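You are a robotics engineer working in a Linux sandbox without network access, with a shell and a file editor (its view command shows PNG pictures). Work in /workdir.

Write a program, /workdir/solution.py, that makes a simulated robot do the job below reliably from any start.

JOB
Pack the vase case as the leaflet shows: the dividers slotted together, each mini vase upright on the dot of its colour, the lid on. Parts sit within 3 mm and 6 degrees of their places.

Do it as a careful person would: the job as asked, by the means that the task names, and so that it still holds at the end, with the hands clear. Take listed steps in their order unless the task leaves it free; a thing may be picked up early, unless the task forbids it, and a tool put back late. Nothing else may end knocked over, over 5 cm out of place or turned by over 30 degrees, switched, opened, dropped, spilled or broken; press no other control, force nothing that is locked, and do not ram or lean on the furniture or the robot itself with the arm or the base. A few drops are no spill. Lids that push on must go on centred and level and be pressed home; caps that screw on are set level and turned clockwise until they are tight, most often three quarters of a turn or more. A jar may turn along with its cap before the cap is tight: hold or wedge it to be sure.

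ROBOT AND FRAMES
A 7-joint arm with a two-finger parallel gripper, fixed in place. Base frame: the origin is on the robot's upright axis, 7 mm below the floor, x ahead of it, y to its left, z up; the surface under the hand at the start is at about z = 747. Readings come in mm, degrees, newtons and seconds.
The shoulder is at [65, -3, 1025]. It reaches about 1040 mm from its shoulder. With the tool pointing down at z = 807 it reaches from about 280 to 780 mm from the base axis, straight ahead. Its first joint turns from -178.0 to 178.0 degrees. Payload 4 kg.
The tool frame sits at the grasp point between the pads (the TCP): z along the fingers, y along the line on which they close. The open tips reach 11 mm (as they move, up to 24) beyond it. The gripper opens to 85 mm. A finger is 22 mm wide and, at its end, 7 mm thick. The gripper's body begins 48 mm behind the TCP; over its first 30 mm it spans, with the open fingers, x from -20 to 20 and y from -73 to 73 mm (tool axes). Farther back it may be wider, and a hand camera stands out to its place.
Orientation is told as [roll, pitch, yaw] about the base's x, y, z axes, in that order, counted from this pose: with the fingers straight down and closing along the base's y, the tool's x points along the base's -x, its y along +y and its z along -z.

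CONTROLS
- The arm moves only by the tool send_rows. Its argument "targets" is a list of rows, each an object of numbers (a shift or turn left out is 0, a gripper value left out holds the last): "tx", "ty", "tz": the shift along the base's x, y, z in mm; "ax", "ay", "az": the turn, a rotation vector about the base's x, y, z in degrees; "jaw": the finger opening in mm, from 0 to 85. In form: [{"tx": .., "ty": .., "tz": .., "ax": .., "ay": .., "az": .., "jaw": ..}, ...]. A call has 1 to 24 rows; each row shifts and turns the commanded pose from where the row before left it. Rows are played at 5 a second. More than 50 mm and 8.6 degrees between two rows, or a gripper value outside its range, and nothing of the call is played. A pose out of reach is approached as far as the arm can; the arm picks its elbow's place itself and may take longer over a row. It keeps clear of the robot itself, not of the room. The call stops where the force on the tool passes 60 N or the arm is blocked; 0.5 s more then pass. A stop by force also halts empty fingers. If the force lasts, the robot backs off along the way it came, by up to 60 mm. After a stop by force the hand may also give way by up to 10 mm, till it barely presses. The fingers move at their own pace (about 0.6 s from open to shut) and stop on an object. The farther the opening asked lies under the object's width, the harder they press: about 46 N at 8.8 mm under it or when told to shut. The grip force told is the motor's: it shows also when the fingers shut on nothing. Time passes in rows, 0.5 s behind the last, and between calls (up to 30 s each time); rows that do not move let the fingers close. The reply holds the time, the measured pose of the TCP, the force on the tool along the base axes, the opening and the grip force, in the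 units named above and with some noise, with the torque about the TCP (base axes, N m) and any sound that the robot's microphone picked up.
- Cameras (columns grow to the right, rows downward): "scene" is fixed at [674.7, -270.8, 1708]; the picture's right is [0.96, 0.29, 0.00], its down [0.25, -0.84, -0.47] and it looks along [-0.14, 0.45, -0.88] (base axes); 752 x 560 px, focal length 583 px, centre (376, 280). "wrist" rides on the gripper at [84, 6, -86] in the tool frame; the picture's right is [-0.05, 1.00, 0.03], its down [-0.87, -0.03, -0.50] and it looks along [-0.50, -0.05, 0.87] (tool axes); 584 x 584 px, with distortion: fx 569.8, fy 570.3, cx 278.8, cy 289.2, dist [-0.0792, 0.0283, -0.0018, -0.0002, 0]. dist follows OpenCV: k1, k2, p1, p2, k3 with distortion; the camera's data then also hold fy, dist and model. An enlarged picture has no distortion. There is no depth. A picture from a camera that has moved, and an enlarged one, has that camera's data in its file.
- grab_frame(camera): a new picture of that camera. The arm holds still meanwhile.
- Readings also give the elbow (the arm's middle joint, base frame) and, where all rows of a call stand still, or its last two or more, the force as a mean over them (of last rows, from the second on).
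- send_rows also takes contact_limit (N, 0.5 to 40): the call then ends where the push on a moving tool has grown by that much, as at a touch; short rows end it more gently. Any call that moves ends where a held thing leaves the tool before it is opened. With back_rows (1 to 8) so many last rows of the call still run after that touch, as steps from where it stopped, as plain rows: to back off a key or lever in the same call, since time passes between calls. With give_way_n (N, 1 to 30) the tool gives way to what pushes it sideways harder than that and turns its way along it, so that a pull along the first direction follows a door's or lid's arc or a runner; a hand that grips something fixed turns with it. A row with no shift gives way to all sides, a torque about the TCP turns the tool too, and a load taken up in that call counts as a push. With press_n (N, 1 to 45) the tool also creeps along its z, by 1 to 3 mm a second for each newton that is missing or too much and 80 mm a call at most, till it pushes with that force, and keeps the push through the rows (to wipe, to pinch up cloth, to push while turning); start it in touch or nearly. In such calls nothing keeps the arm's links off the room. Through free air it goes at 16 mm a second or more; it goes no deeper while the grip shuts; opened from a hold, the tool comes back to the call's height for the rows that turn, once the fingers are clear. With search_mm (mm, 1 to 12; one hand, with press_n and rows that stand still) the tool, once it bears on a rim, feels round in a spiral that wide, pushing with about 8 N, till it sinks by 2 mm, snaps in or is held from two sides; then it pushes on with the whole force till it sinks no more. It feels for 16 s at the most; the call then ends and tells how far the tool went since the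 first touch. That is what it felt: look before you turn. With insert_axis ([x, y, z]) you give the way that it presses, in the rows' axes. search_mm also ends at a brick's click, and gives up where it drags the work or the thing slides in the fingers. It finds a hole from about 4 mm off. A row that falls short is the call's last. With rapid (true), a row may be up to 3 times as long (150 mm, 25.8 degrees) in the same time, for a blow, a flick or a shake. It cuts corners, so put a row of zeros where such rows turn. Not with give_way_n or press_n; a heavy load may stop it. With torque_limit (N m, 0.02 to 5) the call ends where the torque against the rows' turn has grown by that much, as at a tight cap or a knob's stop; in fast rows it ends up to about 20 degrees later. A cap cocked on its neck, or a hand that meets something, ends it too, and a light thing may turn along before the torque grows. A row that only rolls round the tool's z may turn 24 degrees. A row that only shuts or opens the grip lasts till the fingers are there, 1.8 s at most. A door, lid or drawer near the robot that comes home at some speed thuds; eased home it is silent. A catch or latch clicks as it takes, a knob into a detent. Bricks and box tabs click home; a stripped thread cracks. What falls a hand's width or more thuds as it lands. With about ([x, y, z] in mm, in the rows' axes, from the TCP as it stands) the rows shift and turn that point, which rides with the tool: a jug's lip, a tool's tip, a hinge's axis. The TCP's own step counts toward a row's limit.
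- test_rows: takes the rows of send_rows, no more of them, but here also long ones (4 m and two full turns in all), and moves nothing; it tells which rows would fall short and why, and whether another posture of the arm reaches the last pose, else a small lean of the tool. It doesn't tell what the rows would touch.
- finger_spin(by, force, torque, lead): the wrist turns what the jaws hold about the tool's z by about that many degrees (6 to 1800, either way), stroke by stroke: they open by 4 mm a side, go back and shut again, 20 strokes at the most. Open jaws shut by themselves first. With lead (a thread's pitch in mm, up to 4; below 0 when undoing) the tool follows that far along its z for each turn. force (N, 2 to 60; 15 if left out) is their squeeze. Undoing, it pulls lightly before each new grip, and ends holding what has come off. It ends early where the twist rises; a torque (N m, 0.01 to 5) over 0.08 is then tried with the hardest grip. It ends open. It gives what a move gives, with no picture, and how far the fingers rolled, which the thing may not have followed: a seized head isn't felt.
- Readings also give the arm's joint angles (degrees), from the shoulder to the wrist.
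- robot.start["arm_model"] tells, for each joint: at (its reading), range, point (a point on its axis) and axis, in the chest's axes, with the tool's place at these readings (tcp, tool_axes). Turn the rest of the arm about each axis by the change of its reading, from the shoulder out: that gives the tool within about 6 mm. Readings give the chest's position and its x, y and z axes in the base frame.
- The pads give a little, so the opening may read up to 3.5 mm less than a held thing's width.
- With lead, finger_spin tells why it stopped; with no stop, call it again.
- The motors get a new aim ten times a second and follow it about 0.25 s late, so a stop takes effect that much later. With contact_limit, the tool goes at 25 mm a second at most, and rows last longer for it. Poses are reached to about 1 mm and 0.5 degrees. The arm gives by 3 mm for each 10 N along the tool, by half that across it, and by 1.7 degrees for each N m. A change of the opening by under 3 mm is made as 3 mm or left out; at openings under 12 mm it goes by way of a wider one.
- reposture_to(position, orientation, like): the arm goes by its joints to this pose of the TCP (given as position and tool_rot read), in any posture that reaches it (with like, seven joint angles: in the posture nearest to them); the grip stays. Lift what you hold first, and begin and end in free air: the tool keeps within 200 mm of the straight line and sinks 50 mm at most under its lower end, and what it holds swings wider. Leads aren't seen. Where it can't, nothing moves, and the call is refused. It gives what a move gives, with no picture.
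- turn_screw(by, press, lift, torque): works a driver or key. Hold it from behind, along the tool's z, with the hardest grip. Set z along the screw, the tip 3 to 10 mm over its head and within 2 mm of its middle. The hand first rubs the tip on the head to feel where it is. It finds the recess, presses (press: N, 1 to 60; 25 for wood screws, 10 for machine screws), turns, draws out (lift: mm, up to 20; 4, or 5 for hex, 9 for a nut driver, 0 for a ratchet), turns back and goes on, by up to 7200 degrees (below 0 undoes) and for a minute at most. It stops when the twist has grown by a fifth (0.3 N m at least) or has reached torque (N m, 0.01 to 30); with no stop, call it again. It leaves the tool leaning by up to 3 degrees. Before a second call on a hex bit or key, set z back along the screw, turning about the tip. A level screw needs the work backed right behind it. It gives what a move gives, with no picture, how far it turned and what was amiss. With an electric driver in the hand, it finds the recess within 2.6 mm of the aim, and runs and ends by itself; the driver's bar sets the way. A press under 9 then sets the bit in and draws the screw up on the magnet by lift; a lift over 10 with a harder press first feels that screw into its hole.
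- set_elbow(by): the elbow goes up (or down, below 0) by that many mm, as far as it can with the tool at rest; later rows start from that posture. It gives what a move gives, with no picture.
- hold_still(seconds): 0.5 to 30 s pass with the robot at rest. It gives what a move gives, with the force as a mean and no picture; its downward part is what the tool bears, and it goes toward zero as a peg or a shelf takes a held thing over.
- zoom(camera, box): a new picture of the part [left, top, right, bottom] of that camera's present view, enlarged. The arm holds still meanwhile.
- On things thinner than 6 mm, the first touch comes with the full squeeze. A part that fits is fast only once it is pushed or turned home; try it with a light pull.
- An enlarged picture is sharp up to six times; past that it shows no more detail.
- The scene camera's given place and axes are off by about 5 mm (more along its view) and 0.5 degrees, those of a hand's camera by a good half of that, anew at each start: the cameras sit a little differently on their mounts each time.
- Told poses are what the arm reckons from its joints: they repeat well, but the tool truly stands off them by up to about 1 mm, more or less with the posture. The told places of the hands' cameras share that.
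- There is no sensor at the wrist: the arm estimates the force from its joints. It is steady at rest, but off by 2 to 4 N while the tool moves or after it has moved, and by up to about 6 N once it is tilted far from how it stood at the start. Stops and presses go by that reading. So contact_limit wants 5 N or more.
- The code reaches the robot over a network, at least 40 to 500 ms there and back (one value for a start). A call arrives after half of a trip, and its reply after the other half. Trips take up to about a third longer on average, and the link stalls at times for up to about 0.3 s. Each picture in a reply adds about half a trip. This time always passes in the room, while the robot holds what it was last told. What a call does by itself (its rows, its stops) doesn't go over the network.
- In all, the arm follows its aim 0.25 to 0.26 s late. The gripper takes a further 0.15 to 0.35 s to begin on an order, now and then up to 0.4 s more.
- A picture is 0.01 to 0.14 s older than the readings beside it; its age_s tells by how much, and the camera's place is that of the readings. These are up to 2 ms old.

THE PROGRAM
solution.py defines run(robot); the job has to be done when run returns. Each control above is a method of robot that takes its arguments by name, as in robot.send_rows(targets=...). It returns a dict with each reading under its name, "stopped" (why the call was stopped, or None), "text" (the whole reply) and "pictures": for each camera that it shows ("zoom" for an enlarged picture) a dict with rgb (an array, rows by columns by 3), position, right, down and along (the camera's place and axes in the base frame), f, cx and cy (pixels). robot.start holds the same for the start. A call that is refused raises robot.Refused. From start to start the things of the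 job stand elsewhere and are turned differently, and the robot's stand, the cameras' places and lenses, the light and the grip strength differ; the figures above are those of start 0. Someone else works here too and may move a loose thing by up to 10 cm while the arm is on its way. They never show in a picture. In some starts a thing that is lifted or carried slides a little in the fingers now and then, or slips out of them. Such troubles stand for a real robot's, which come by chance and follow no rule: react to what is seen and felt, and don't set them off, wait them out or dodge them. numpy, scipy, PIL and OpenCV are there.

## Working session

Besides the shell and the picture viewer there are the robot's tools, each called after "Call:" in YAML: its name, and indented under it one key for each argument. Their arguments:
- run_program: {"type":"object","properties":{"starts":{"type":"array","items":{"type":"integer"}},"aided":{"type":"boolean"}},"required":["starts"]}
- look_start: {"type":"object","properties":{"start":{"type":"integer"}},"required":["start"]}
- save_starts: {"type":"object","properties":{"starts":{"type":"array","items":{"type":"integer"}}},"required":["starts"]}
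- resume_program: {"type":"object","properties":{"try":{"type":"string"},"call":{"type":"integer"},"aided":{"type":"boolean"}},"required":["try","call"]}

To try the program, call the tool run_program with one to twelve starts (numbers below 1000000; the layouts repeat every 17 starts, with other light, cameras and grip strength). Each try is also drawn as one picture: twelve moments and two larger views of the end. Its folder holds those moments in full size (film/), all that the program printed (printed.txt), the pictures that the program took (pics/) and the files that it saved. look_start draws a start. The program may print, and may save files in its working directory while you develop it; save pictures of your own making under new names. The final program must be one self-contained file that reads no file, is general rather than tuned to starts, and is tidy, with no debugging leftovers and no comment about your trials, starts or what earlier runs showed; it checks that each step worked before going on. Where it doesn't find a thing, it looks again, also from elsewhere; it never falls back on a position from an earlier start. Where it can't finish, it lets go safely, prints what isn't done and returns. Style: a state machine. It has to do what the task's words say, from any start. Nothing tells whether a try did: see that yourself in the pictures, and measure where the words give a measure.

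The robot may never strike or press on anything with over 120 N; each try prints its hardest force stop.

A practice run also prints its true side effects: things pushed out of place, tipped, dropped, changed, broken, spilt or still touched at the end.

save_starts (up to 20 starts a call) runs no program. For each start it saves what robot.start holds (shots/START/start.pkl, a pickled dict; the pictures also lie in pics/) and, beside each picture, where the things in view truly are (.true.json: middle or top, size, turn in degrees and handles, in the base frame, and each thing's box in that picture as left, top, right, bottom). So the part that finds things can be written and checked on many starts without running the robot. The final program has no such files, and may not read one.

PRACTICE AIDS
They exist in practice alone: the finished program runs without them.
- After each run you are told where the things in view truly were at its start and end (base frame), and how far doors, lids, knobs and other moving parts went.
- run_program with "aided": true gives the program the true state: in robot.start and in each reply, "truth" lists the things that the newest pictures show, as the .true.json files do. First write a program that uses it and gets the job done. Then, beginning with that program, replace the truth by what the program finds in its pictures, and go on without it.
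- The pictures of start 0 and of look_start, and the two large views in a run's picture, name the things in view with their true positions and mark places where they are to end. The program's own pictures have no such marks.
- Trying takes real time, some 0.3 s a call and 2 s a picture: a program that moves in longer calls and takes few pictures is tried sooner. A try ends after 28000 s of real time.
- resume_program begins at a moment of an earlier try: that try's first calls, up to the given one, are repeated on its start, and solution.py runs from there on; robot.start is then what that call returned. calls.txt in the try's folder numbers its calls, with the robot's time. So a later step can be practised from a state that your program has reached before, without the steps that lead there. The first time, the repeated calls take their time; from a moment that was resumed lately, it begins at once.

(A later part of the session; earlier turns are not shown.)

```bash
cd /workdir; ls -R runs/002_start0 | head -70; cat runs/002_start0/calls.txt; cut -c1-900 runs/002_start0/printed.txt | tail -n +2
```

```text
runs/002_start0:
calls.txt
film
film.png
pics
printed.txt
solution.py

runs/002_start0/film:
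00_0s.png
01_0s.png
02_0s.png
03_6s.png
04_6s.png
05_6s.png
06_6s.png
07_6s.png
08_6s.png
09_6s.png
10_6s.png
11_6s.png

runs/002_start0/pics:
000_scene.json
000_scene.png
000_wrist.json
000_wrist.png
001_zoom.json
001_zoom.png
002_zoom.json
002_zoom.png
003_zoom.json
003_zoom.png
004_zoom.json
004_zoom.png
005_zoom.json
005_zoom.png
006_zoom.json
006_zoom.png
007_zoom.json
007_zoom.png
012_wrist.json
012_wrist.png
013_zoom.json
013_zoom.png
1 0.1 s zoom
2 0.4 s zoom
3 0.7 s zoom
4 1.0 s zoom
5 1.3 s zoom
6 1.5 s zoom
7 1.8 s zoom
8 4.3 s send_rows
9 4.5 s test_rows
10 5.7 s hold_still
11 5.9 s grab_frame
12 6.1 s zoom
dict_keys(['stopped', 'text', '1.93 times; it has an f, cx and cy of its own', 'truth', 'pictures']) 1.93 times; it has an f, cx and cy of its own {'position': array([ 674.7, -270.8, 1708. ]), 'right': array([0.9577, 0.2877, 0.    ]), 'down': array([ 0.2537, -0.8446, -0.4714]), 'along': array([-0.1356,  0.4515, -0.8819]), 'f': 1125.2, 'cx': 25.9, 'cy': 521.4, 'age_s': 0.027, 'rgb': (560, 752, 3)}
dict_keys(['stopped', 'text', 't', 'position', 'tool_rot', 'contact_force', 'torque', 'gripper_width', 'finger_force', 'joint angles', 'elbow', "joints allow a turn about the tool's z of", 'chest position', 'chest axes', 'truth', 'pictures']) t: 4.3
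position: [355.4, 183.6, 1004.5]
tool_rot: [0.0, 0.0, 0.0]
contact_force: [2.3, 0.7, -0.3]
torque: [-0.17, 0.4, -0.07]
gripper_width: 85.2
finger_force: 0.1
joint angles: [36.4, 8.1, 5.5, 105.8, -0.8, 66.1, 149.3]
elbow: [111.0, 31.0, 1441.0]
joints allow a turn about the tool's z of: [330.0, -30.0]
chest position: [-0.2, -0.1, 1024.9]
chest axes: [[1.0, 0.0, 0.0], [0.0, 1.0, 0.0], [0.0, 0.0, 1.0]] dict_keys([])
{'stopped': None, 'text': 'would fall short: row 1 (row 1: joint 4 at its end (1 is at the shoulder); short by 202.0 mm and 0.0 degrees; no clear posture reaches the last pose from here)', 'would fall short': 'row 1 (row 1: joint 4 at its end (1 is at the shoulder); short by 202.0 mm and 0.0 degrees; no clear posture reaches the last pose from here)', 'truth': [{'name': 'vase case', 'centre': [475.0, 169.0, 772.0], 'size': [171.0, 121.0, 33.0], 'yaw': -155.0, 'tilt': 0, 'foot_top_z': [756.0, 789.0]}, {'name': 'long divider', 'centre': [606.0, 319.0, 770.0], 'size': [148.0, 2.0, 29.0], 'yaw': 131.0, 'tilt': 0, 'foot_top_z': [756.0, 785.0]}, {'name': 'short divider', 'centre': [444.0, 452.0, 770.0], 'size': [99.0, 2.0, 29.0], 'yaw': 117.0, 'tilt': 0, 'foot_top_z': [756.0, 785.0]}, {'name': 'short divider', 'centre': [495.0, 483.0, 770.0], 'size': [99.0, 2.0, 29.0], 'yaw': 146.0, 'tilt': 0,
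{'stopped': None, 'text': 't: 5.7\nposition: [355.5, 183.7, 1004.6]\ntool_rot: [0.0, 0.0, 0.0]\ncontact_force: [2.4, 0.7, -0.3]\nmean force: [2.38, 0.73, -0.31]\ntorque: [-0.16, 0.4, -0.07]\ngripper_width: 85.2\nfinger_force: 0.0\njoint angles: [36.4, 8.1, 5.5, 105.8, -0.8, 66.1, 149.3]\nelbow: [111.0, 31.0, 1441.0]\nchest position: [-0.2, -0.1, 1024.9]\nchest axes: [[1.0, 0.0, 0.0], [0.0, 1.0, 0.0], [0.0, 0.0, 1.0]]', 't': 5.7, 'position': [355.5, 183.7, 1004.6], 'tool_rot': [0.0, 0.0, 0.0], 'contact_force': [2.4, 0.7, -0.3], 'mean force': [2.38, 0.73, -0.31], 'torque': [-0.16, 0.4, -0.07], 'gripper_width': 85.2, 'finger_force': 0.0, 'joint angles': [36.4, 8.1, 5.5, 105.8, -0.8, 66.1, 149.3], 'elbow': [111.0, 31.0, 1441.0], 'chest position': [-0.2, -0.1, 1024.9], 'chest axes': [[1.0, 0.0, 0.0], [0.0, 1.0, 0.0], [0.0, 0.0, 1.0]], 'truth': [{'name': 'vase case', 'centre': [475.0, 169.0, 7
dict_keys(['stopped', 'text', 'taken', 'truth', 'pictures']) taken
dict_keys(['stopped', 'text', '1.92 times; it has an f, cx and cy of its own', 'truth', 'pictures']) 1.92 times; it has an f, cx and cy of its own {'position': array([ 271.7,  189.6, 1090. ]), 'right': array([ 0.0493,  0.9982, -0.0325]), 'down': array([ 0.8673, -0.0266,  0.4972]), 'along': array([ 0.4954, -0.0527, -0.8671]), 'f': 1095.1, 'cx': 348.5, 'cy': 368.4, 'age_s': 0.032, 'rgb': (584, 584, 3)}
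```

```bash
cd /workdir; cat > dev/mont.py <<'EOF'
import sys,cv2,numpy as np
def mont(files,out,cols=3,size=None):
    ims=[cv2.imread(f) if isinstance(f,str) else f for f in files]
    if size: ims=[cv2.resize(m,None,fx=size/m.shape[1],fy=size/m.shape[1],interpolation=cv2.INTER_AREA) for m in ims]
    h=max(m.shape[0] for m in ims); w=max(m.shape[1] for m in ims)
    rows=(len(ims)+cols-1)//cols
    M=np.zeros((rows*h,cols*w,3),np.uint8)
    for i,m in enumerate(ims):
        m=m.copy()
        if isinstance(files[i],str): cv2.putText(m,files[i].split('/')[-1][:-4],(4,14),0,.5,(0,0,255),1)
        M[i//cols*h:i//cols*h+m.shape[0],i%cols*w:i%cols*w+m.shape[1]]=m
    cv2.imwrite(out,M,[cv2.IMWRITE_JPEG_QUALITY,92])
if __name__=='__main__':
    mont(sys.argv[4:],sys.argv[1],int(sys.argv[2]),int(sys.argv[3]) or None)
EOF
python3 dev/mont.py v/a.jpg 2 0 runs/002_start0/pics/00[2-7]_zoom.png
```

```text
(no output)
```

View /workdir/v/a.jpg

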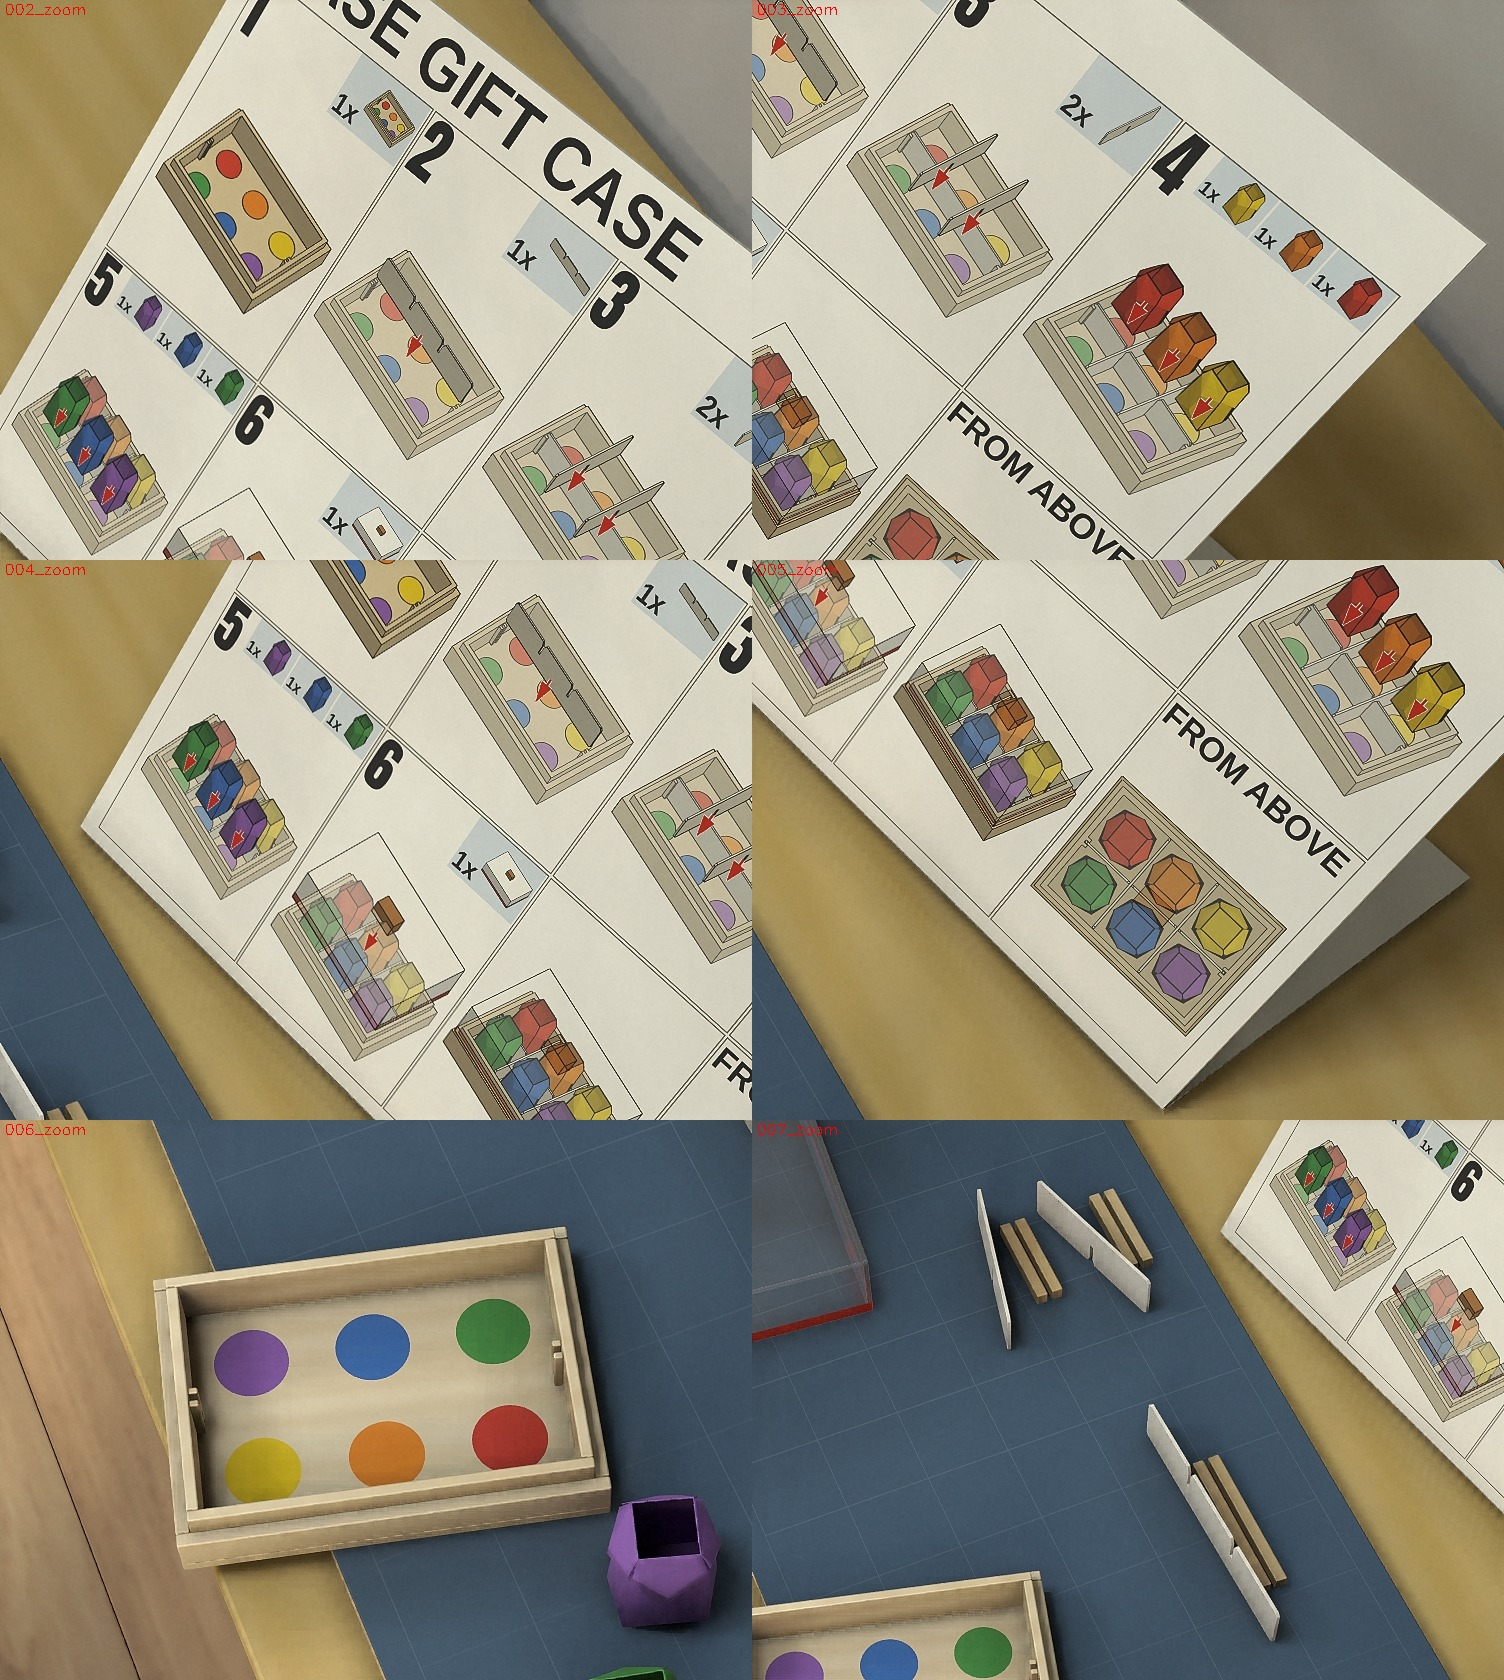

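```bash
cd /workdir; cat > dev/lib0.py <<'EOF'
import numpy as np, pickle, math
from scipy.spatial.transform import Rotation as Rot
R0=np.diag([-1.,1,-1])
def Rz(a): return Rot.from_euler('z',a,degrees=True).as_matrix()
def Ry(a): return Rot.from_euler('y',a,degrees=True).as_matrix()
def Rx(a): return Rot.from_euler('x',a,degrees=True).as_matrix()
def tool(yaw,pitch=0,roll=0): return Rz(yaw)@Ry(pitch)@Rx(roll)@R0
class A:
    def __init__(s,robot):
        s.r=robot; s.truth=robot.start.get('truth'); s.upd(robot.start)
        w=robot.start['pictures'].get('wrist') or robot.grab_frame(camera='wrist')['pictures']['wrist']
        s.cp=s.R.T@(w['position']-s.p); s.cR=s.R.T@np.array([w['right'],w['down'],w['along']]).T
    def upd(s,r):
        s.last=r
        if 'position' in r:
            s.p=np.array(r['position']); s.R=Rot.from_euler('xyz',r['tool_rot'],degrees=True).as_matrix()@R0
            s.q=np.array(r['joint angles']); s.F=np.array(r['contact_force']); s.w=r['gripper_width']
        if r.get('truth'): s.truth=r['truth']
        return r
    def T(s,name,i=0): return [t for t in s.truth if name in t['name']][i]
    def go(s,p,R=None,jaw=None,step=40,**k):
        R=s.R if R is None else R
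        d=np.array(p,float)-s.p; rv=Rot.from_matrix(R@s.R.T).as_rotvec(degrees=True)
        n=max(1,math.ceil(np.linalg.norm(d)/step),math.ceil(np.linalg.norm(rv)/8))
        row=dict(zip(('tx','ty','tz','ax','ay','az'),map(float,np.r_[d,rv]/n)))
        if jaw is not None: row['jaw']=jaw
        while n>0:
            r=s.upd(s.r.send_rows(targets=[row]*min(n,24),**k)); n-=24
            if r['stopped']: print('STOP',r['stopped']); break
        return r
    def show(s,tag=''):
        r=s.last; print(tag,r['t'],r['position'],r['tool_rot'],'F',r['contact_force'],'w',r['gripper_width'],r['finger_force'],r['joint angles'],r['stopped'],{k:v for k,v in r.items() if k not in ('stopped', 'text', 't', 'position', 'tool_rot', 'contact_force', 'torque', 'gripper_width', 'finger_force', 'joint angles', 'elbow','chest position', 'chest axes', 'truth', 'pictures')})
    def view(s,target,R,dist):
        ax=R@s.cR[:,2]
        return np.array(target)-ax*dist-R@s.cp
    def pic(s): return s.upd(s.r.grab_frame(camera='wrist'))['pictures']['wrist']
    def zoom(s,box,cam='wrist'): return s.upd(s.r.zoom(camera=cam,box=[float(b) for b in box]))['pictures']['zoom']
EOF
cat > dev/e1.py <<'EOF'
def run(robot):
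    a=A(robot)
    case=a.T('vase case'); lid=a.T('lid'); ld=a.T('long'); sd=a.T('short'); v=a.T('yellow')
    def shot(c,R,dist,half):
        p=a.view(c,R,dist)
        a.go([a.p[0],a.p[1],max(a.p[2],900)])
        a.go([p[0],p[1],max(p[2],900)],R); a.go(p,R); a.show(str(np.round(p,1)))
        a.zoom([279-half,289-half,279+half,289+half])
    shot(lid['centre'],tool(34,20),290,200)
    shot(lid['centre'],tool(34,-25),290,200)
    shot(sd['centre'],tool(27,-25),260,130)
    shot(ld['centre'],tool(15,-25),260,180)
    shot(case['centre'],tool(-65,30),290,200)
    shot(case['centre'],tool(-65,-10),290,200)
    shot(case['centre'],tool(-155,-10),290,200)
    shot(v['centre'],tool(-181,30),220,90)
    shot(v['centre'],tool(-181,-25),240,90)
    shot(v['centre'],tool(-91,-5),240,90)
    shot(v['centre'],tool(-46,-45),300,70)
    a.go(a.p+[0,0,100])
    for i in range(3):
        a.upd(robot.send_rows(targets=[{}])); a.show()
EOF
cat dev/lib0.py dev/e1.py > solution.py
```

```text
(no output)
```

Call:
run_program:
  starts: [0]
  aided: true

```text
start 0: the program ran to its end; ended at 56 s after 48 calls; force stops 0; side effects: none; picture: runs/003_start0/film.png
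truly, at the start (base frame, mm): vase case middle [475.0, 169.0, 772.0], turned -155.0 degrees; long divider middle [606.0, 319.0, 770.0], turned 131.0 degrees; short divider middle [444.0, 452.0, 770.0], turned 117.0 degrees; short divider middle [495.0, 483.0, 770.0], turned 146.0 degrees; red mini vase middle [715.0, 19.0, 783.0], turned -30.0 degrees; orange mini vase middle [775.0, 183.0, 783.0], turned -117.0 degrees; yellow mini vase middle [601.0, -50.0, 783.0], turned 179.0 degrees; green mini vase middle [612.0, 54.0, 783.0], turned -64.0 degrees; blue mini vase middle [822.0, 112.0, 783.0], turned 175.0 degrees; purple mini vase middle [604.0, 125.0, 783.0], turned -69.0 degrees; clear case lid middle [287.0, 450.0, 787.0], turned 124.0 degrees; blue project board middle [545.0, 268.0, 756.0], turned -51.0 degrees
truly, at the end (base frame, mm): vase case middle [475.0, 169.0, 772.0], turned -155.0 degrees; long divider middle [606.0, 319.0, 770.0], turned 131.0 degrees; short divider middle [444.0, 452.0, 770.0], turned 117.0 degrees; short divider middle [495.0, 483.0, 770.0], turned 146.0 degrees; red mini vase middle [715.0, 19.0, 783.0], turned -30.0 degrees; orange mini vase middle [775.0, 183.0, 783.0], turned -117.0 degrees; yellow mini vase middle [601.0, -50.0, 783.0], turned 179.0 degrees; green mini vase middle [612.0, 54.0, 783.0], turned -64.0 degrees; blue mini vase middle [822.0, 112.0, 783.0], turned 175.0 degrees; purple mini vase middle [604.0, 125.0, 783.0], turned -69.0 degrees; clear case lid middle [287.0, 450.0, 787.0], turned 124.0 degrees; blue project board middle [545.0, 268.0, 756.0], turned -51.0 degrees
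: [280.0, -90.0]}
[507.5 300.5 877.9] 17.9 [507.5, 300.2, 877.5] [-0.1, -25.0, 15.0] F [1.7, -0.2, -1.9] w 85.2 0.0 [44.4, 29.4, 6.8, 108.6, 19.7, 20.3, 138.6] None {"joints allow a turn about the tool's z of": [360.0, -70.0]}
[496.5 144.7 945.7] 23.8 [496.4, 144.3, 945.1] [-0.1, 29.8, -64.9] F [1.3, 1.4, -2.7] w 85.2 0.0 [1.5, 33.5, 1.7, 87.5, -28.7, 74.8, 126.7] None {"joints allow a turn about the tool's z of": [330.0, -130.0]}
[446.3 252.5 925.1] 27.5 [445.3, 253.3, 924.7] [-0.3, -10.0, -64.5] F [3.6, 0.5, -1.5] w 85.2 0.1 [51.4, 29.4, 17.9, 92.7, 1.2, 61.1, 79.3] None {"joints allow a turn about the tool's z of": [310.0, -150.0]}
[558.5 197.7 925.1] 32.8 [559.1, 198.0, 925.2] [0.1, -9.9, -155.1] F [-0.5, 2.3, 1.0] w 85.2 0.0 [38.6, 46.6, 36.0, 65.4, -22.8, 84.9, 19.1] None {"joints allow a turn about the tool's z of": [220.0, -200.0]}
[570.1 -55.  886.8] 37.2 [570.1, -54.9, 885.9] [-0.1, 30.0, 178.7] F [1.5, 1.5, -1.7] w 85.2 0.0 [2.8, 24.6, 14.9, 120.0, -59.4, 11.9, 64.0] None {"joints allow a turn about the tool's z of": [260.0, -240.0]}
[684.5 -58.1 879.4] 42.3 [672.2, -58.0, 898.6] [0.0, -18.5, 178.9] F [1.1, 2.8, -1.7] w 85.2 0.1 [-2.6, 72.2, 27.2, 11.0, -23.7, 116.4, 7.3] None {'out of reach, approached as far as the arm can': 'row 1 (row 1: joint 6 at its end (1 is at the shoulder); short by 23.0 mm and 6.0 degrees)', "joints allow a turn about the tool's z of": [180.0, -170.0]}
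[608.4  -4.5 902.2] 47.7 [608.4, -4.6, 901.2] [0.0, -5.3, -90.8] F [0.7, 0.7, -1.8] w 85.2 0.0 [7.6, 39.5, 9.4, 77.2, -0.7, 63.8, 89.2] None {"joints allow a turn about the tool's z of": [310.0, -120.0]}
[490.4  78.6 860.7] 52.0 [491.0, 78.9, 859.5] [-0.5, -45.2, -45.5] F [0.5, 1.9, 0.4] w 85.2 0.1 [63.6, 38.7, 32.7, 122.5, 56.3, 30.7, 45.4] None {"joints allow a turn about the tool's z of": [340.0, -140.0]}
 54.4 [490.8, 78.9, 960.2] [-0.4, -45.1, -45.5] F [2.0, 1.1, -1.5] w 85.2 0.2 [61.7, 23.4, 28.4, 117.2, 49.5, 46.8, 61.9] None {'mean force': [1.97, 1.1, -1.55], "joints allow a turn about the tool's z of": [350.0, -120.0]}
 55.3 [490.8, 78.9, 960.2] [-0.4, -45.1, -45.5] F [1.9, 1.1, -1.5] w 85.2 0.0 [61.7, 23.4, 28.4, 117.2, 49.5, 46.8, 61.9] None {'mean force': [1.97, 1.11, -1.54], "joints allow a turn about the tool's z of": [350.0, -120.0]}
 56.2 [490.8, 78.9, 960.2] [-0.4, -45.1, -45.5] F [2.0, 1.2, -1.5] w 85.2 0.1 [61.7, 23.4, 28.4, 117.2, 49.5, 46.8, 61.9] None {'mean force': [1.96, 1.13, -1.54], "joints allow a turn about the tool's z of": [350.0, -120.0]}
```

```bash
cd /workdir; F=(runs/003_start0/pics/*_zoom.png); python3 dev/mont.py v/a.jpg 3 0 ${F[@]:0:6}; python3 dev/mont.py v/b.jpg 3 0 ${F[@]:6}
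```

```text
(no output)
```

View /workdir/v/a.jpg

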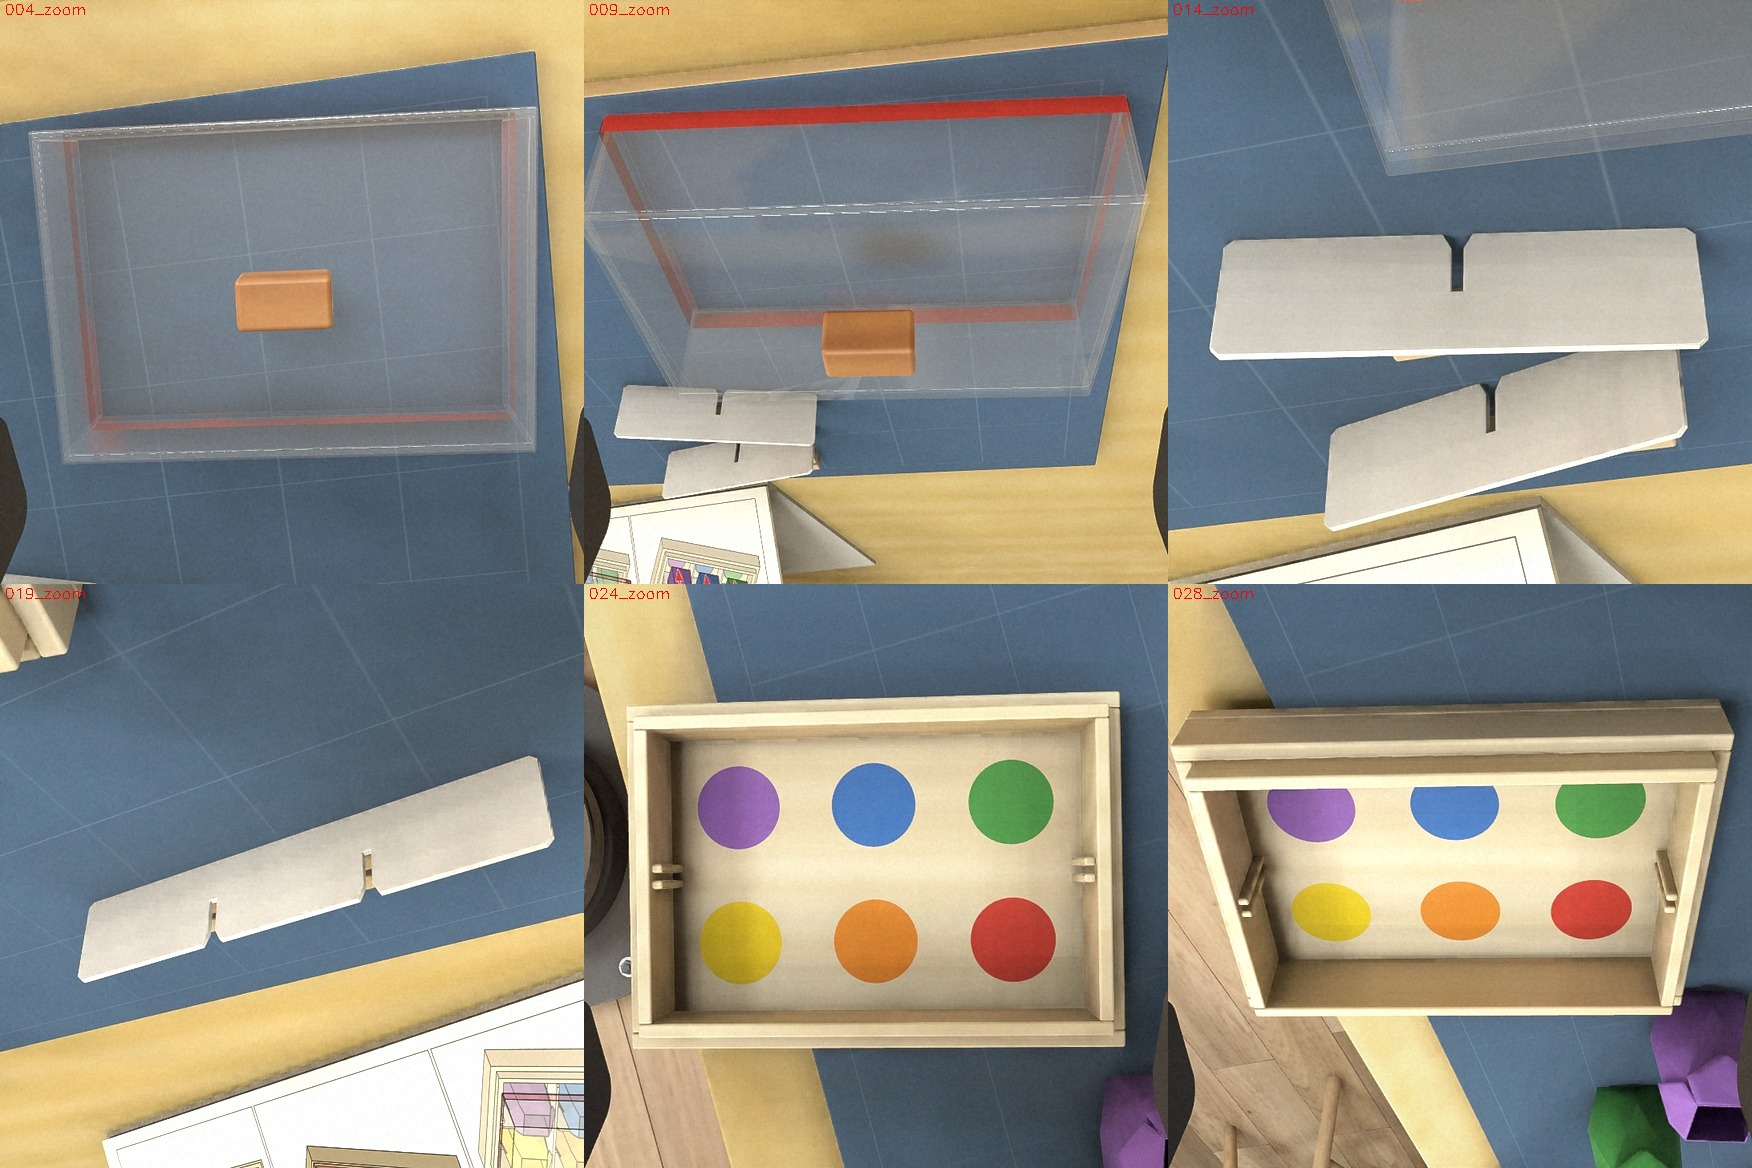

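View /workdir/v/b.jpg

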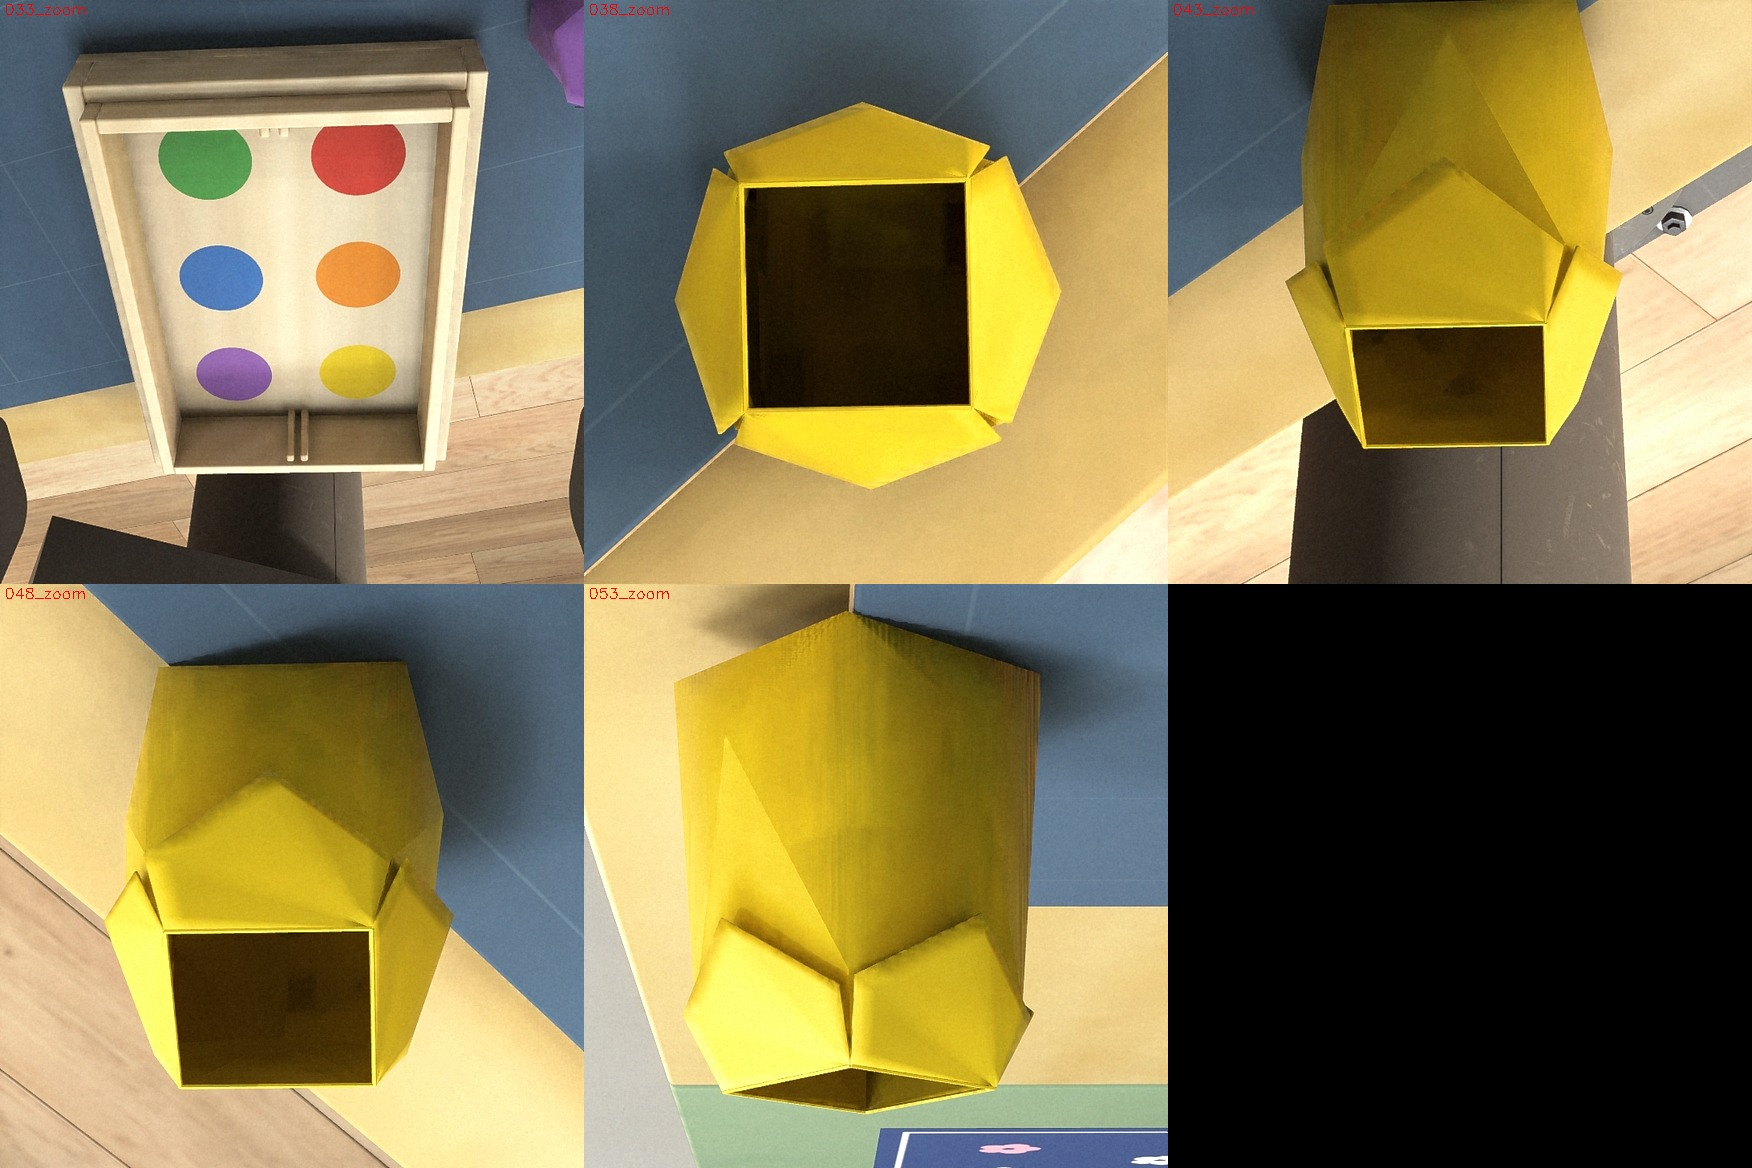

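```bash
cd /workdir; cat > dev/e2.py <<'EOF'
def run(robot):
    a=A(robot)
    case=a.T('vase case'); lid=a.T('lid'); ld=a.T('long'); sd=a.T('short'); v=a.T('red')
    log=[]
    def zat(c,mm,tag):
        P=a.cR.T@(a.R.T@(np.array(c)-a.p)-a.cp); u=279+570*P[0]/P[2]; w=289+570*P[1]/P[2]; h=570*mm/P[2]
        z=a.zoom([max(0,u-h),max(0,w-h),min(584,u+h),min(584,w+h)]); log.append((tag,z,a.p.copy(),a.R.copy(),a.q.copy()))
    def shot(c,R,dist,mm,tag):
        p=a.view(c,R,dist)
        if a.p[2]<895: a.go([a.p[0],a.p[1],900])
        a.go([p[0],p[1],max(p[2],900)],R); a.go(p,R)
        zat(c,mm,tag)
    shot(sd['centre'],tool(27,-25),240,55,'sd')
    zat(sd['centre'],20,'sdslot')
    shot(sd['centre'],tool(27,0),240,55,'sd')
    shot(sd['centre'],tool(-63,0),220,55,'sd')
    shot(lid['centre'],tool(-56,-10),300,110,'lid')
    shot(lid['centre'],tool(-146,0),300,110,'lid')
    shot(lid['centre'],tool(0,-15),300,110,'lid')
    shot(ld['centre'],tool(15,-25),260,80,'ld')
    shot(ld['centre'],tool(-139,0),260,80,'ld')
    shot(ld['centre'],tool(-49,20),220,80,'ld')
    c=np.array(case['centre']); ex=Rz(case['yaw'])[:,0]
    for yaw,pit in ((-15,0),(-65,30),(-65,0),(-110,0),(-155,0),(-155,25),(-200,0),(-245,0),(-290,0),(-335,0)):
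        shot(c,tool(yaw,pit),260,100,'case')
        if yaw in(-65,-155,-335):
            zat(c+ex*72,22,'rib'); zat(c-ex*72,22,'rib')
    a.go(a.p,tool(-200)); 
    shot(v['centre'],tool(-120,0),220,40,'v')
    shot(v['centre'],tool(-75,-25),240,40,'v')
    shot(v['centre'],tool(-30,-40),280,40,'v')
    shot(v['centre'],tool(-30,20),220,40,'v')
    c=np.array(v['centre']); R=tool(-75)
    a.go(c+[0,0,100],R,jaw=60)
    tgt=np.array([c[0],c[1],756+30+22.])
    for i in range(4): a.go(tgt,R); a.show('set')
    for d in (0.2,0.2,-0.2,-0.2):
        a.upd(robot.send_rows(targets=[dict(tx=d,az=d/2)])); a.show('nudge')
    for j in (50,46,43,40):
        a.upd(robot.send_rows(targets=[dict(jaw=j)])); a.show('jaw%d'%j)
    log.append(('hold',a.pic(),a.p.copy(),a.R.copy(),a.q.copy()))
    a.go(tgt+[0,0,60],R); a.show('lift')
    log.append(('hold',a.pic(),a.p.copy(),a.R.copy(),a.q.copy())); print(a.T('red'))
    a.zoom([380,280,560,460],'scene')
    for j in (37,34,0):
        a.upd(robot.send_rows(targets=[dict(jaw=j)])); a.show('jaw%d'%j)
    log.append(('hold',a.pic(),a.p.copy(),a.R.copy(),a.q.copy())); print(a.T('red'))
    a.go(tgt+[0,0,-4],R,contact_limit=6); a.show('down')
    a.upd(robot.send_rows(targets=[dict(jaw=55)])); a.show('open')
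    a.go(tgt+[0,0,100],R)
    pickle.dump((log,a.cp,a.cR),open('log.pkl','wb'))
EOF
sed -i "s/'chest position', 'chest axes', 'truth', 'pictures')/'chest position', 'chest axes', 'truth', 'pictures','mean force',\"joints allow a turn about the tool's z of\")/; s/r\['joint angles'\],r\['stopped'\]/r['stopped']/" dev/lib0.py
cat dev/lib0.py dev/e2.py > solution.py
```

```text
(no output)
```

Call:
run_program:
  starts: [0]
  aided: true

```text
start 0: the program ran to its end; ended at 124 s after 113 calls; force stops 0; side effects: case red broken; picture: runs/004_start0/film.png
truly, at the start (base frame, mm): vase case middle [475.0, 169.0, 772.0], turned -155.0 degrees; long divider middle [606.0, 319.0, 770.0], turned 131.0 degrees; short divider middle [444.0, 452.0, 770.0], turned 117.0 degrees; short divider middle [495.0, 483.0, 770.0], turned 146.0 degrees; red mini vase middle [715.0, 19.0, 783.0], turned -30.0 degrees; orange mini vase middle [775.0, 183.0, 783.0], turned -117.0 degrees; yellow mini vase middle [601.0, -50.0, 783.0], turned 179.0 degrees; green mini vase middle [612.0, 54.0, 783.0], turned -64.0 degrees; blue mini vase middle [822.0, 112.0, 783.0], turned 175.0 degrees; purple mini vase middle [604.0, 125.0, 783.0], turned -69.0 degrees; clear case lid middle [287.0, 450.0, 787.0], turned 124.0 degrees; blue project board middle [545.0, 268.0, 756.0], turned -51.0 degrees
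truly, at the end (base frame, mm): vase case middle [475.0, 169.0, 772.0], turned -155.0 degrees; short divider middle [444.0, 452.0, 770.0], turned 117.0 degrees; short divider middle [495.0, 483.0, 770.0], turned 146.0 degrees; red mini vase middle [715.0, 20.0, 783.0], turned -32.0 degrees; yellow mini vase middle [601.0, -50.0, 783.0], turned 179.0 degrees; green mini vase middle [612.0, 54.0, 783.0], turned -64.0 degrees; blue mini vase middle [822.0, 112.0, 783.0], turned 175.0 degrees; purple mini vase middle [604.0, 125.0, 783.0], turned -69.0 degrees; clear case lid middle [287.0, 450.0, 787.0], turned 124.0 degrees; blue project board middle [545.0, 268.0, 756.0], turned -51.0 degrees
set 100.7 [715.8, 18.6, 808.8] [0.0, 0.1, -75.2] F [-0.1, 1.5, 0.3] w 60.4 0.0 None {}
set 101.6 [714.4, 19.4, 807.4] [0.0, 0.1, -75.2] F [-0.3, 2.0, 0.8] w 60.0 0.1 None {}
set 102.5 [714.6, 18.9, 807.5] [0.0, -0.4, -74.6] F [0.0, 2.5, -0.1] w 60.0 0.1 None {}
set 103.4 [715.5, 18.6, 809.0] [-0.1, 0.1, -75.2] F [0.1, 1.5, -1.8] w 60.0 0.0 None {}
nudge 104.2 [715.6, 18.8, 808.9] [0.0, 0.1, -75.1] F [0.1, 1.5, -1.8] w 60.0 0.0 None {}
nudge 105.1 [715.6, 18.8, 808.9] [0.0, 0.1, -75.1] F [0.0, 1.4, -1.8] w 60.0 0.1 None {}
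nudge 106.0 [715.6, 18.8, 808.9] [0.0, 0.1, -75.1] F [0.1, 1.5, -1.9] w 60.0 0.1 None {}
nudge 106.9 [715.6, 18.8, 808.9] [0.0, 0.1, -75.1] F [0.0, 1.5, -1.9] w 60.0 0.0 None {}
jaw50 108.0 [715.6, 18.8, 808.9] [0.0, 0.1, -75.1] F [0.0, 1.5, -1.9] w 50.0 0.1 None {}
jaw46 109.1 [715.6, 18.8, 808.9] [0.0, 0.1, -75.1] F [0.0, 1.5, -1.9] w 46.4 0.1 None {}
jaw43 110.5 [715.6, 18.8, 809.0] [0.0, 0.1, -75.1] F [0.0, 1.6, -1.8] w 43.2 0.1 None {}
jaw40 111.9 [715.6, 18.7, 809.3] [0.0, 0.1, -75.1] F [-0.3, 1.4, -1.3] w 41.6 3.7 None {}
lift 113.2 [715.0, 19.6, 867.4] [0.0, 0.1, -75.1] F [1.8, 1.6, -1.3] w 42.8 0.1 None {}
{'name': 'red mini vase', 'centre': [715.0, 20.0, 841.0], 'size': [44.0, 44.0, 54.0], 'yaw': -32.0, 'tilt': 0, 'foot_top_z': [814.0, 868.0]}
jaw37 115.0 [714.5, 19.4, 867.6] [0.0, 0.1, -75.1] F [2.2, 2.2, -1.2] w 40.0 9.1 None {}
jaw34 116.3 [714.3, 19.3, 867.6] [0.0, 0.1, -75.1] F [2.3, 2.3, -1.1] w 38.4 14.4 None {}
jaw0 117.4 [714.3, 19.3, 867.6] [0.0, 0.1, -75.1] F [2.3, 2.3, -1.1] w 30.0 35.6 None {'heard': 'crack'}
{'name': 'red mini vase', 'centre': [714.0, 20.0, 840.0], 'size': [44.0, 44.0, 54.0], 'yaw': -32.0, 'tilt': 0, 'foot_top_z': [813.0, 867.0]}
STOP stopped in row 2: the force on the tool changed by as much as was asked; the commanded pose now lies on the row's line, as far along as the tool got
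down 121.0 [715.0, 19.0, 810.7] [-0.1, 0.1, -75.2] F [1.4, 1.5, 0.6] w 21.2 37.4 stopped in row 2: the force on the tool changed by as much as was asked; the commanded pose now lies on the row's line, as far along as the tool got {'stopped in row 2': "the force on the tool changed by as much as was asked; the commanded pose now lies on the row's line, as far along as the tool got"}
open 122.5 [715.1, 19.0, 810.7] [-0.1, 0.1, -75.1] F [1.8, 1.5, 0.1] w 55.2 0.1 None {}
```

```bash
cd /workdir; cp runs/004_start0/log.pkl dev/log4.pkl; python3 -c "
import pickle,cv2,sys
sys.path.insert(0,'dev')
from mont import mont
L,cp,cR=pickle.load(open('dev/log4.pkl','rb'))
print([(i,l[0]) for i,l in enumerate(L)])
def im(i):
    m=L[i][1]['rgb'][...,::-1].copy(); cv2.putText(m,str(i),(4,20),0,.7,(0,0,255),2); return m
mont([im(i) for i,l in enumerate(L) if l[0] in('rib',)]+[im(1)]+[im(i) for i,l in enumerate(L) if l[0] in('hold',)][:2],'v/a.jpg',3)
"
```

```text
[(0, 'sd'), (1, 'sdslot'), (2, 'sd'), (3, 'sd'), (4, 'lid'), (5, 'lid'), (6, 'lid'), (7, 'ld'), (8, 'ld'), (9, 'ld'), (10, 'case'), (11, 'case'), (12, 'rib'), (13, 'rib'), (14, 'case'), (15, 'rib'), (16, 'rib'), (17, 'case'), (18, 'case'), (19, 'rib'), (20, 'rib'), (21, 'case'), (22, 'rib'), (23, 'rib'), (24, 'case'), (25, 'case'), (26, 'case'), (27, 'case'), (28, 'rib'), (29, 'rib'), (30, 'v'), (31, 'v'), (32, 'v'), (33, 'v'), (34, 'hold'), (35, 'hold'), (36, 'hold')]
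```

View /workdir/v/a.jpg

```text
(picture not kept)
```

```bash
cd /workdir; cat > dev/geo.py <<'EOF'
import pickle,cv2,numpy as np,json,glob
from scipy.optimize import least_squares
from scipy.spatial.transform import Rotation as Rot
L,cp,cR=pickle.load(open('/workdir/dev/log4.pkl','rb'))
V={i:l[1] for i,l in enumerate(L)}
for f in glob.glob('/workdir/runs/003_start0/pics/*_zoom.json'):
    d=json.load(open(f)); d['rgb']=cv2.imread(f[:-4]+'png')[...,::-1].copy(); V[100+int(f.split('/')[-1][:3])]=d
def cam(v,D):
    R=np.array([v['right'],v['down'],v['along']]).T
    return np.array(v['position'])+R@D[:3],R@Rot.from_rotvec(D[3:6],degrees=True).as_matrix()
def proj(v,D,P):
    p,R=cam(v,D); Q=(np.atleast_2d(P)-p)@R
    return Q[:,:2]/Q[:,2:]*v['f']*(1+(D[6] if len(D)>6 else 0))+[v['cx'],v['cy']]
def ray(v,D,uv):
    p,R=cam(v,D); uv=np.atleast_2d(uv); d=np.c_[(uv-[v['cx'],v['cy']])/v['f']/(1+(D[6] if len(D)>6 else 0)),np.ones(len(uv))]@R.T
    return p,d
def plane(v,D,uv,z):
    p,d=ray(v,D,uv); return p+d*((z-p[2])/d[:,2:])
def Rz(a): return Rot.from_euler('z',a,degrees=True).as_matrix()
if __name__=='__main__':
    obs=[]
    for i,l in enumerate(L):
        if l[0]!='case': continue
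        v=l[1]; hsv=cv2.cvtColor(cv2.GaussianBlur(v['rgb'],(0,0),.8),cv2.COLOR_RGB2LAB).astype(float)
        for a in(-1,0,1):
            for b in(-.5,.5):
                c=np.array([475,169,759])+Rz(-155)@[50*a,50*b,0]; u=proj(v,np.zeros(6),c)[0].astype(int)
                col=hsv[u[1],u[0],1:]; w=np.array([130,148.])
                if np.linalg.norm(col-w)<25: continue
                m=(np.linalg.norm(hsv[...,1:]-col,axis=2)<np.linalg.norm(col-w)/2).astype(np.uint8)
                n,lab=cv2.connectedComponents(m); m=(lab==lab[u[1],u[0]]).astype(np.uint8)
                ct=max(cv2.findContours(m,0,1)[0],key=len)[:,0].astype(float)
                P=plane(v,np.zeros(6),ct,759)[:,:2]
                r=least_squares(lambda x:np.linalg.norm(P-x[:2],axis=1)-x[2],[*c[:2],15])
                if r.fun.std()<.25: obs.append((i,a,b,proj(v,np.zeros(6),[*r.x[:2],759])[0],r.x[2]))
    print(len(obs),np.mean([o[4] for o in obs]))
    for nf in (0,1):
      def res(x): return np.concatenate([(proj(V[i],np.r_[x[:6],x[12]*nf],x[6:9]+Rz(x[9])@[x[10]*a,x[11]*b,0])[0]-u)*270/V[i]['f'] for i,a,b,u,_ in obs])
      r=least_squares(res,[0]*6+[475,169,759,-155,50,50,0]); print(r.x.round(3),r.fun.std())
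      e=r.fun.reshape(-1,2)
      if nf==0:
        np.save('/workdir/dev/cal0.npy',r.x)
        for i in sorted({o[0] for o in obs}):
            k=[j for j,o in enumerate(obs) if o[0]==i]; print(i,len(k),e[k].mean(0).round(2),e[k].std(0).round(2))
    print(cp,cR)
EOF
python3 dev/geo.py
```

```text
60 15.30460335184579
[-1.88000e-01 -1.08800e+00 -3.29140e+01 -1.19000e-01  3.06000e-01
 -9.41000e-01  4.74311e+02  1.68298e+02  7.60561e+02 -1.54397e+02
  5.64340e+01  5.63970e+01  0.00000e+00] 0.10146880369109117
10 6 [-0.13 -0.04] [0.05 0.07]
11 6 [ 0.05 -0.02] [0.05 0.08]
14 6 [-0.06 -0.04] [0.04 0.03]
17 6 [-0.03  0.1 ] [0.03 0.07]
18 6 [ 0.   -0.14] [0.06 0.06]
21 6 [0.1  0.02] [0.06 0.05]
24 6 [-0.02  0.13] [0.02 0.04]
25 6 [-0.07 -0.17] [0.01 0.03]
26 6 [0.  0.1] [0.03 0.04]
27 6 [0.16 0.06] [0.03 0.06]
[-1.86000e-01 -1.09200e+00 -3.30170e+01 -1.20000e-01  3.06000e-01
 -9.41000e-01  4.74311e+02  1.68298e+02  7.60560e+02 -1.54398e+02
  5.64280e+01  5.63910e+01  0.00000e+00] 0.10146618616686323
[ 83.8   6.1 -85.4] [[-0.0491 -0.8673 -0.4954]
 [ 0.9982 -0.0263 -0.0529]
 [ 0.0328 -0.4971  0.867 ]]
```

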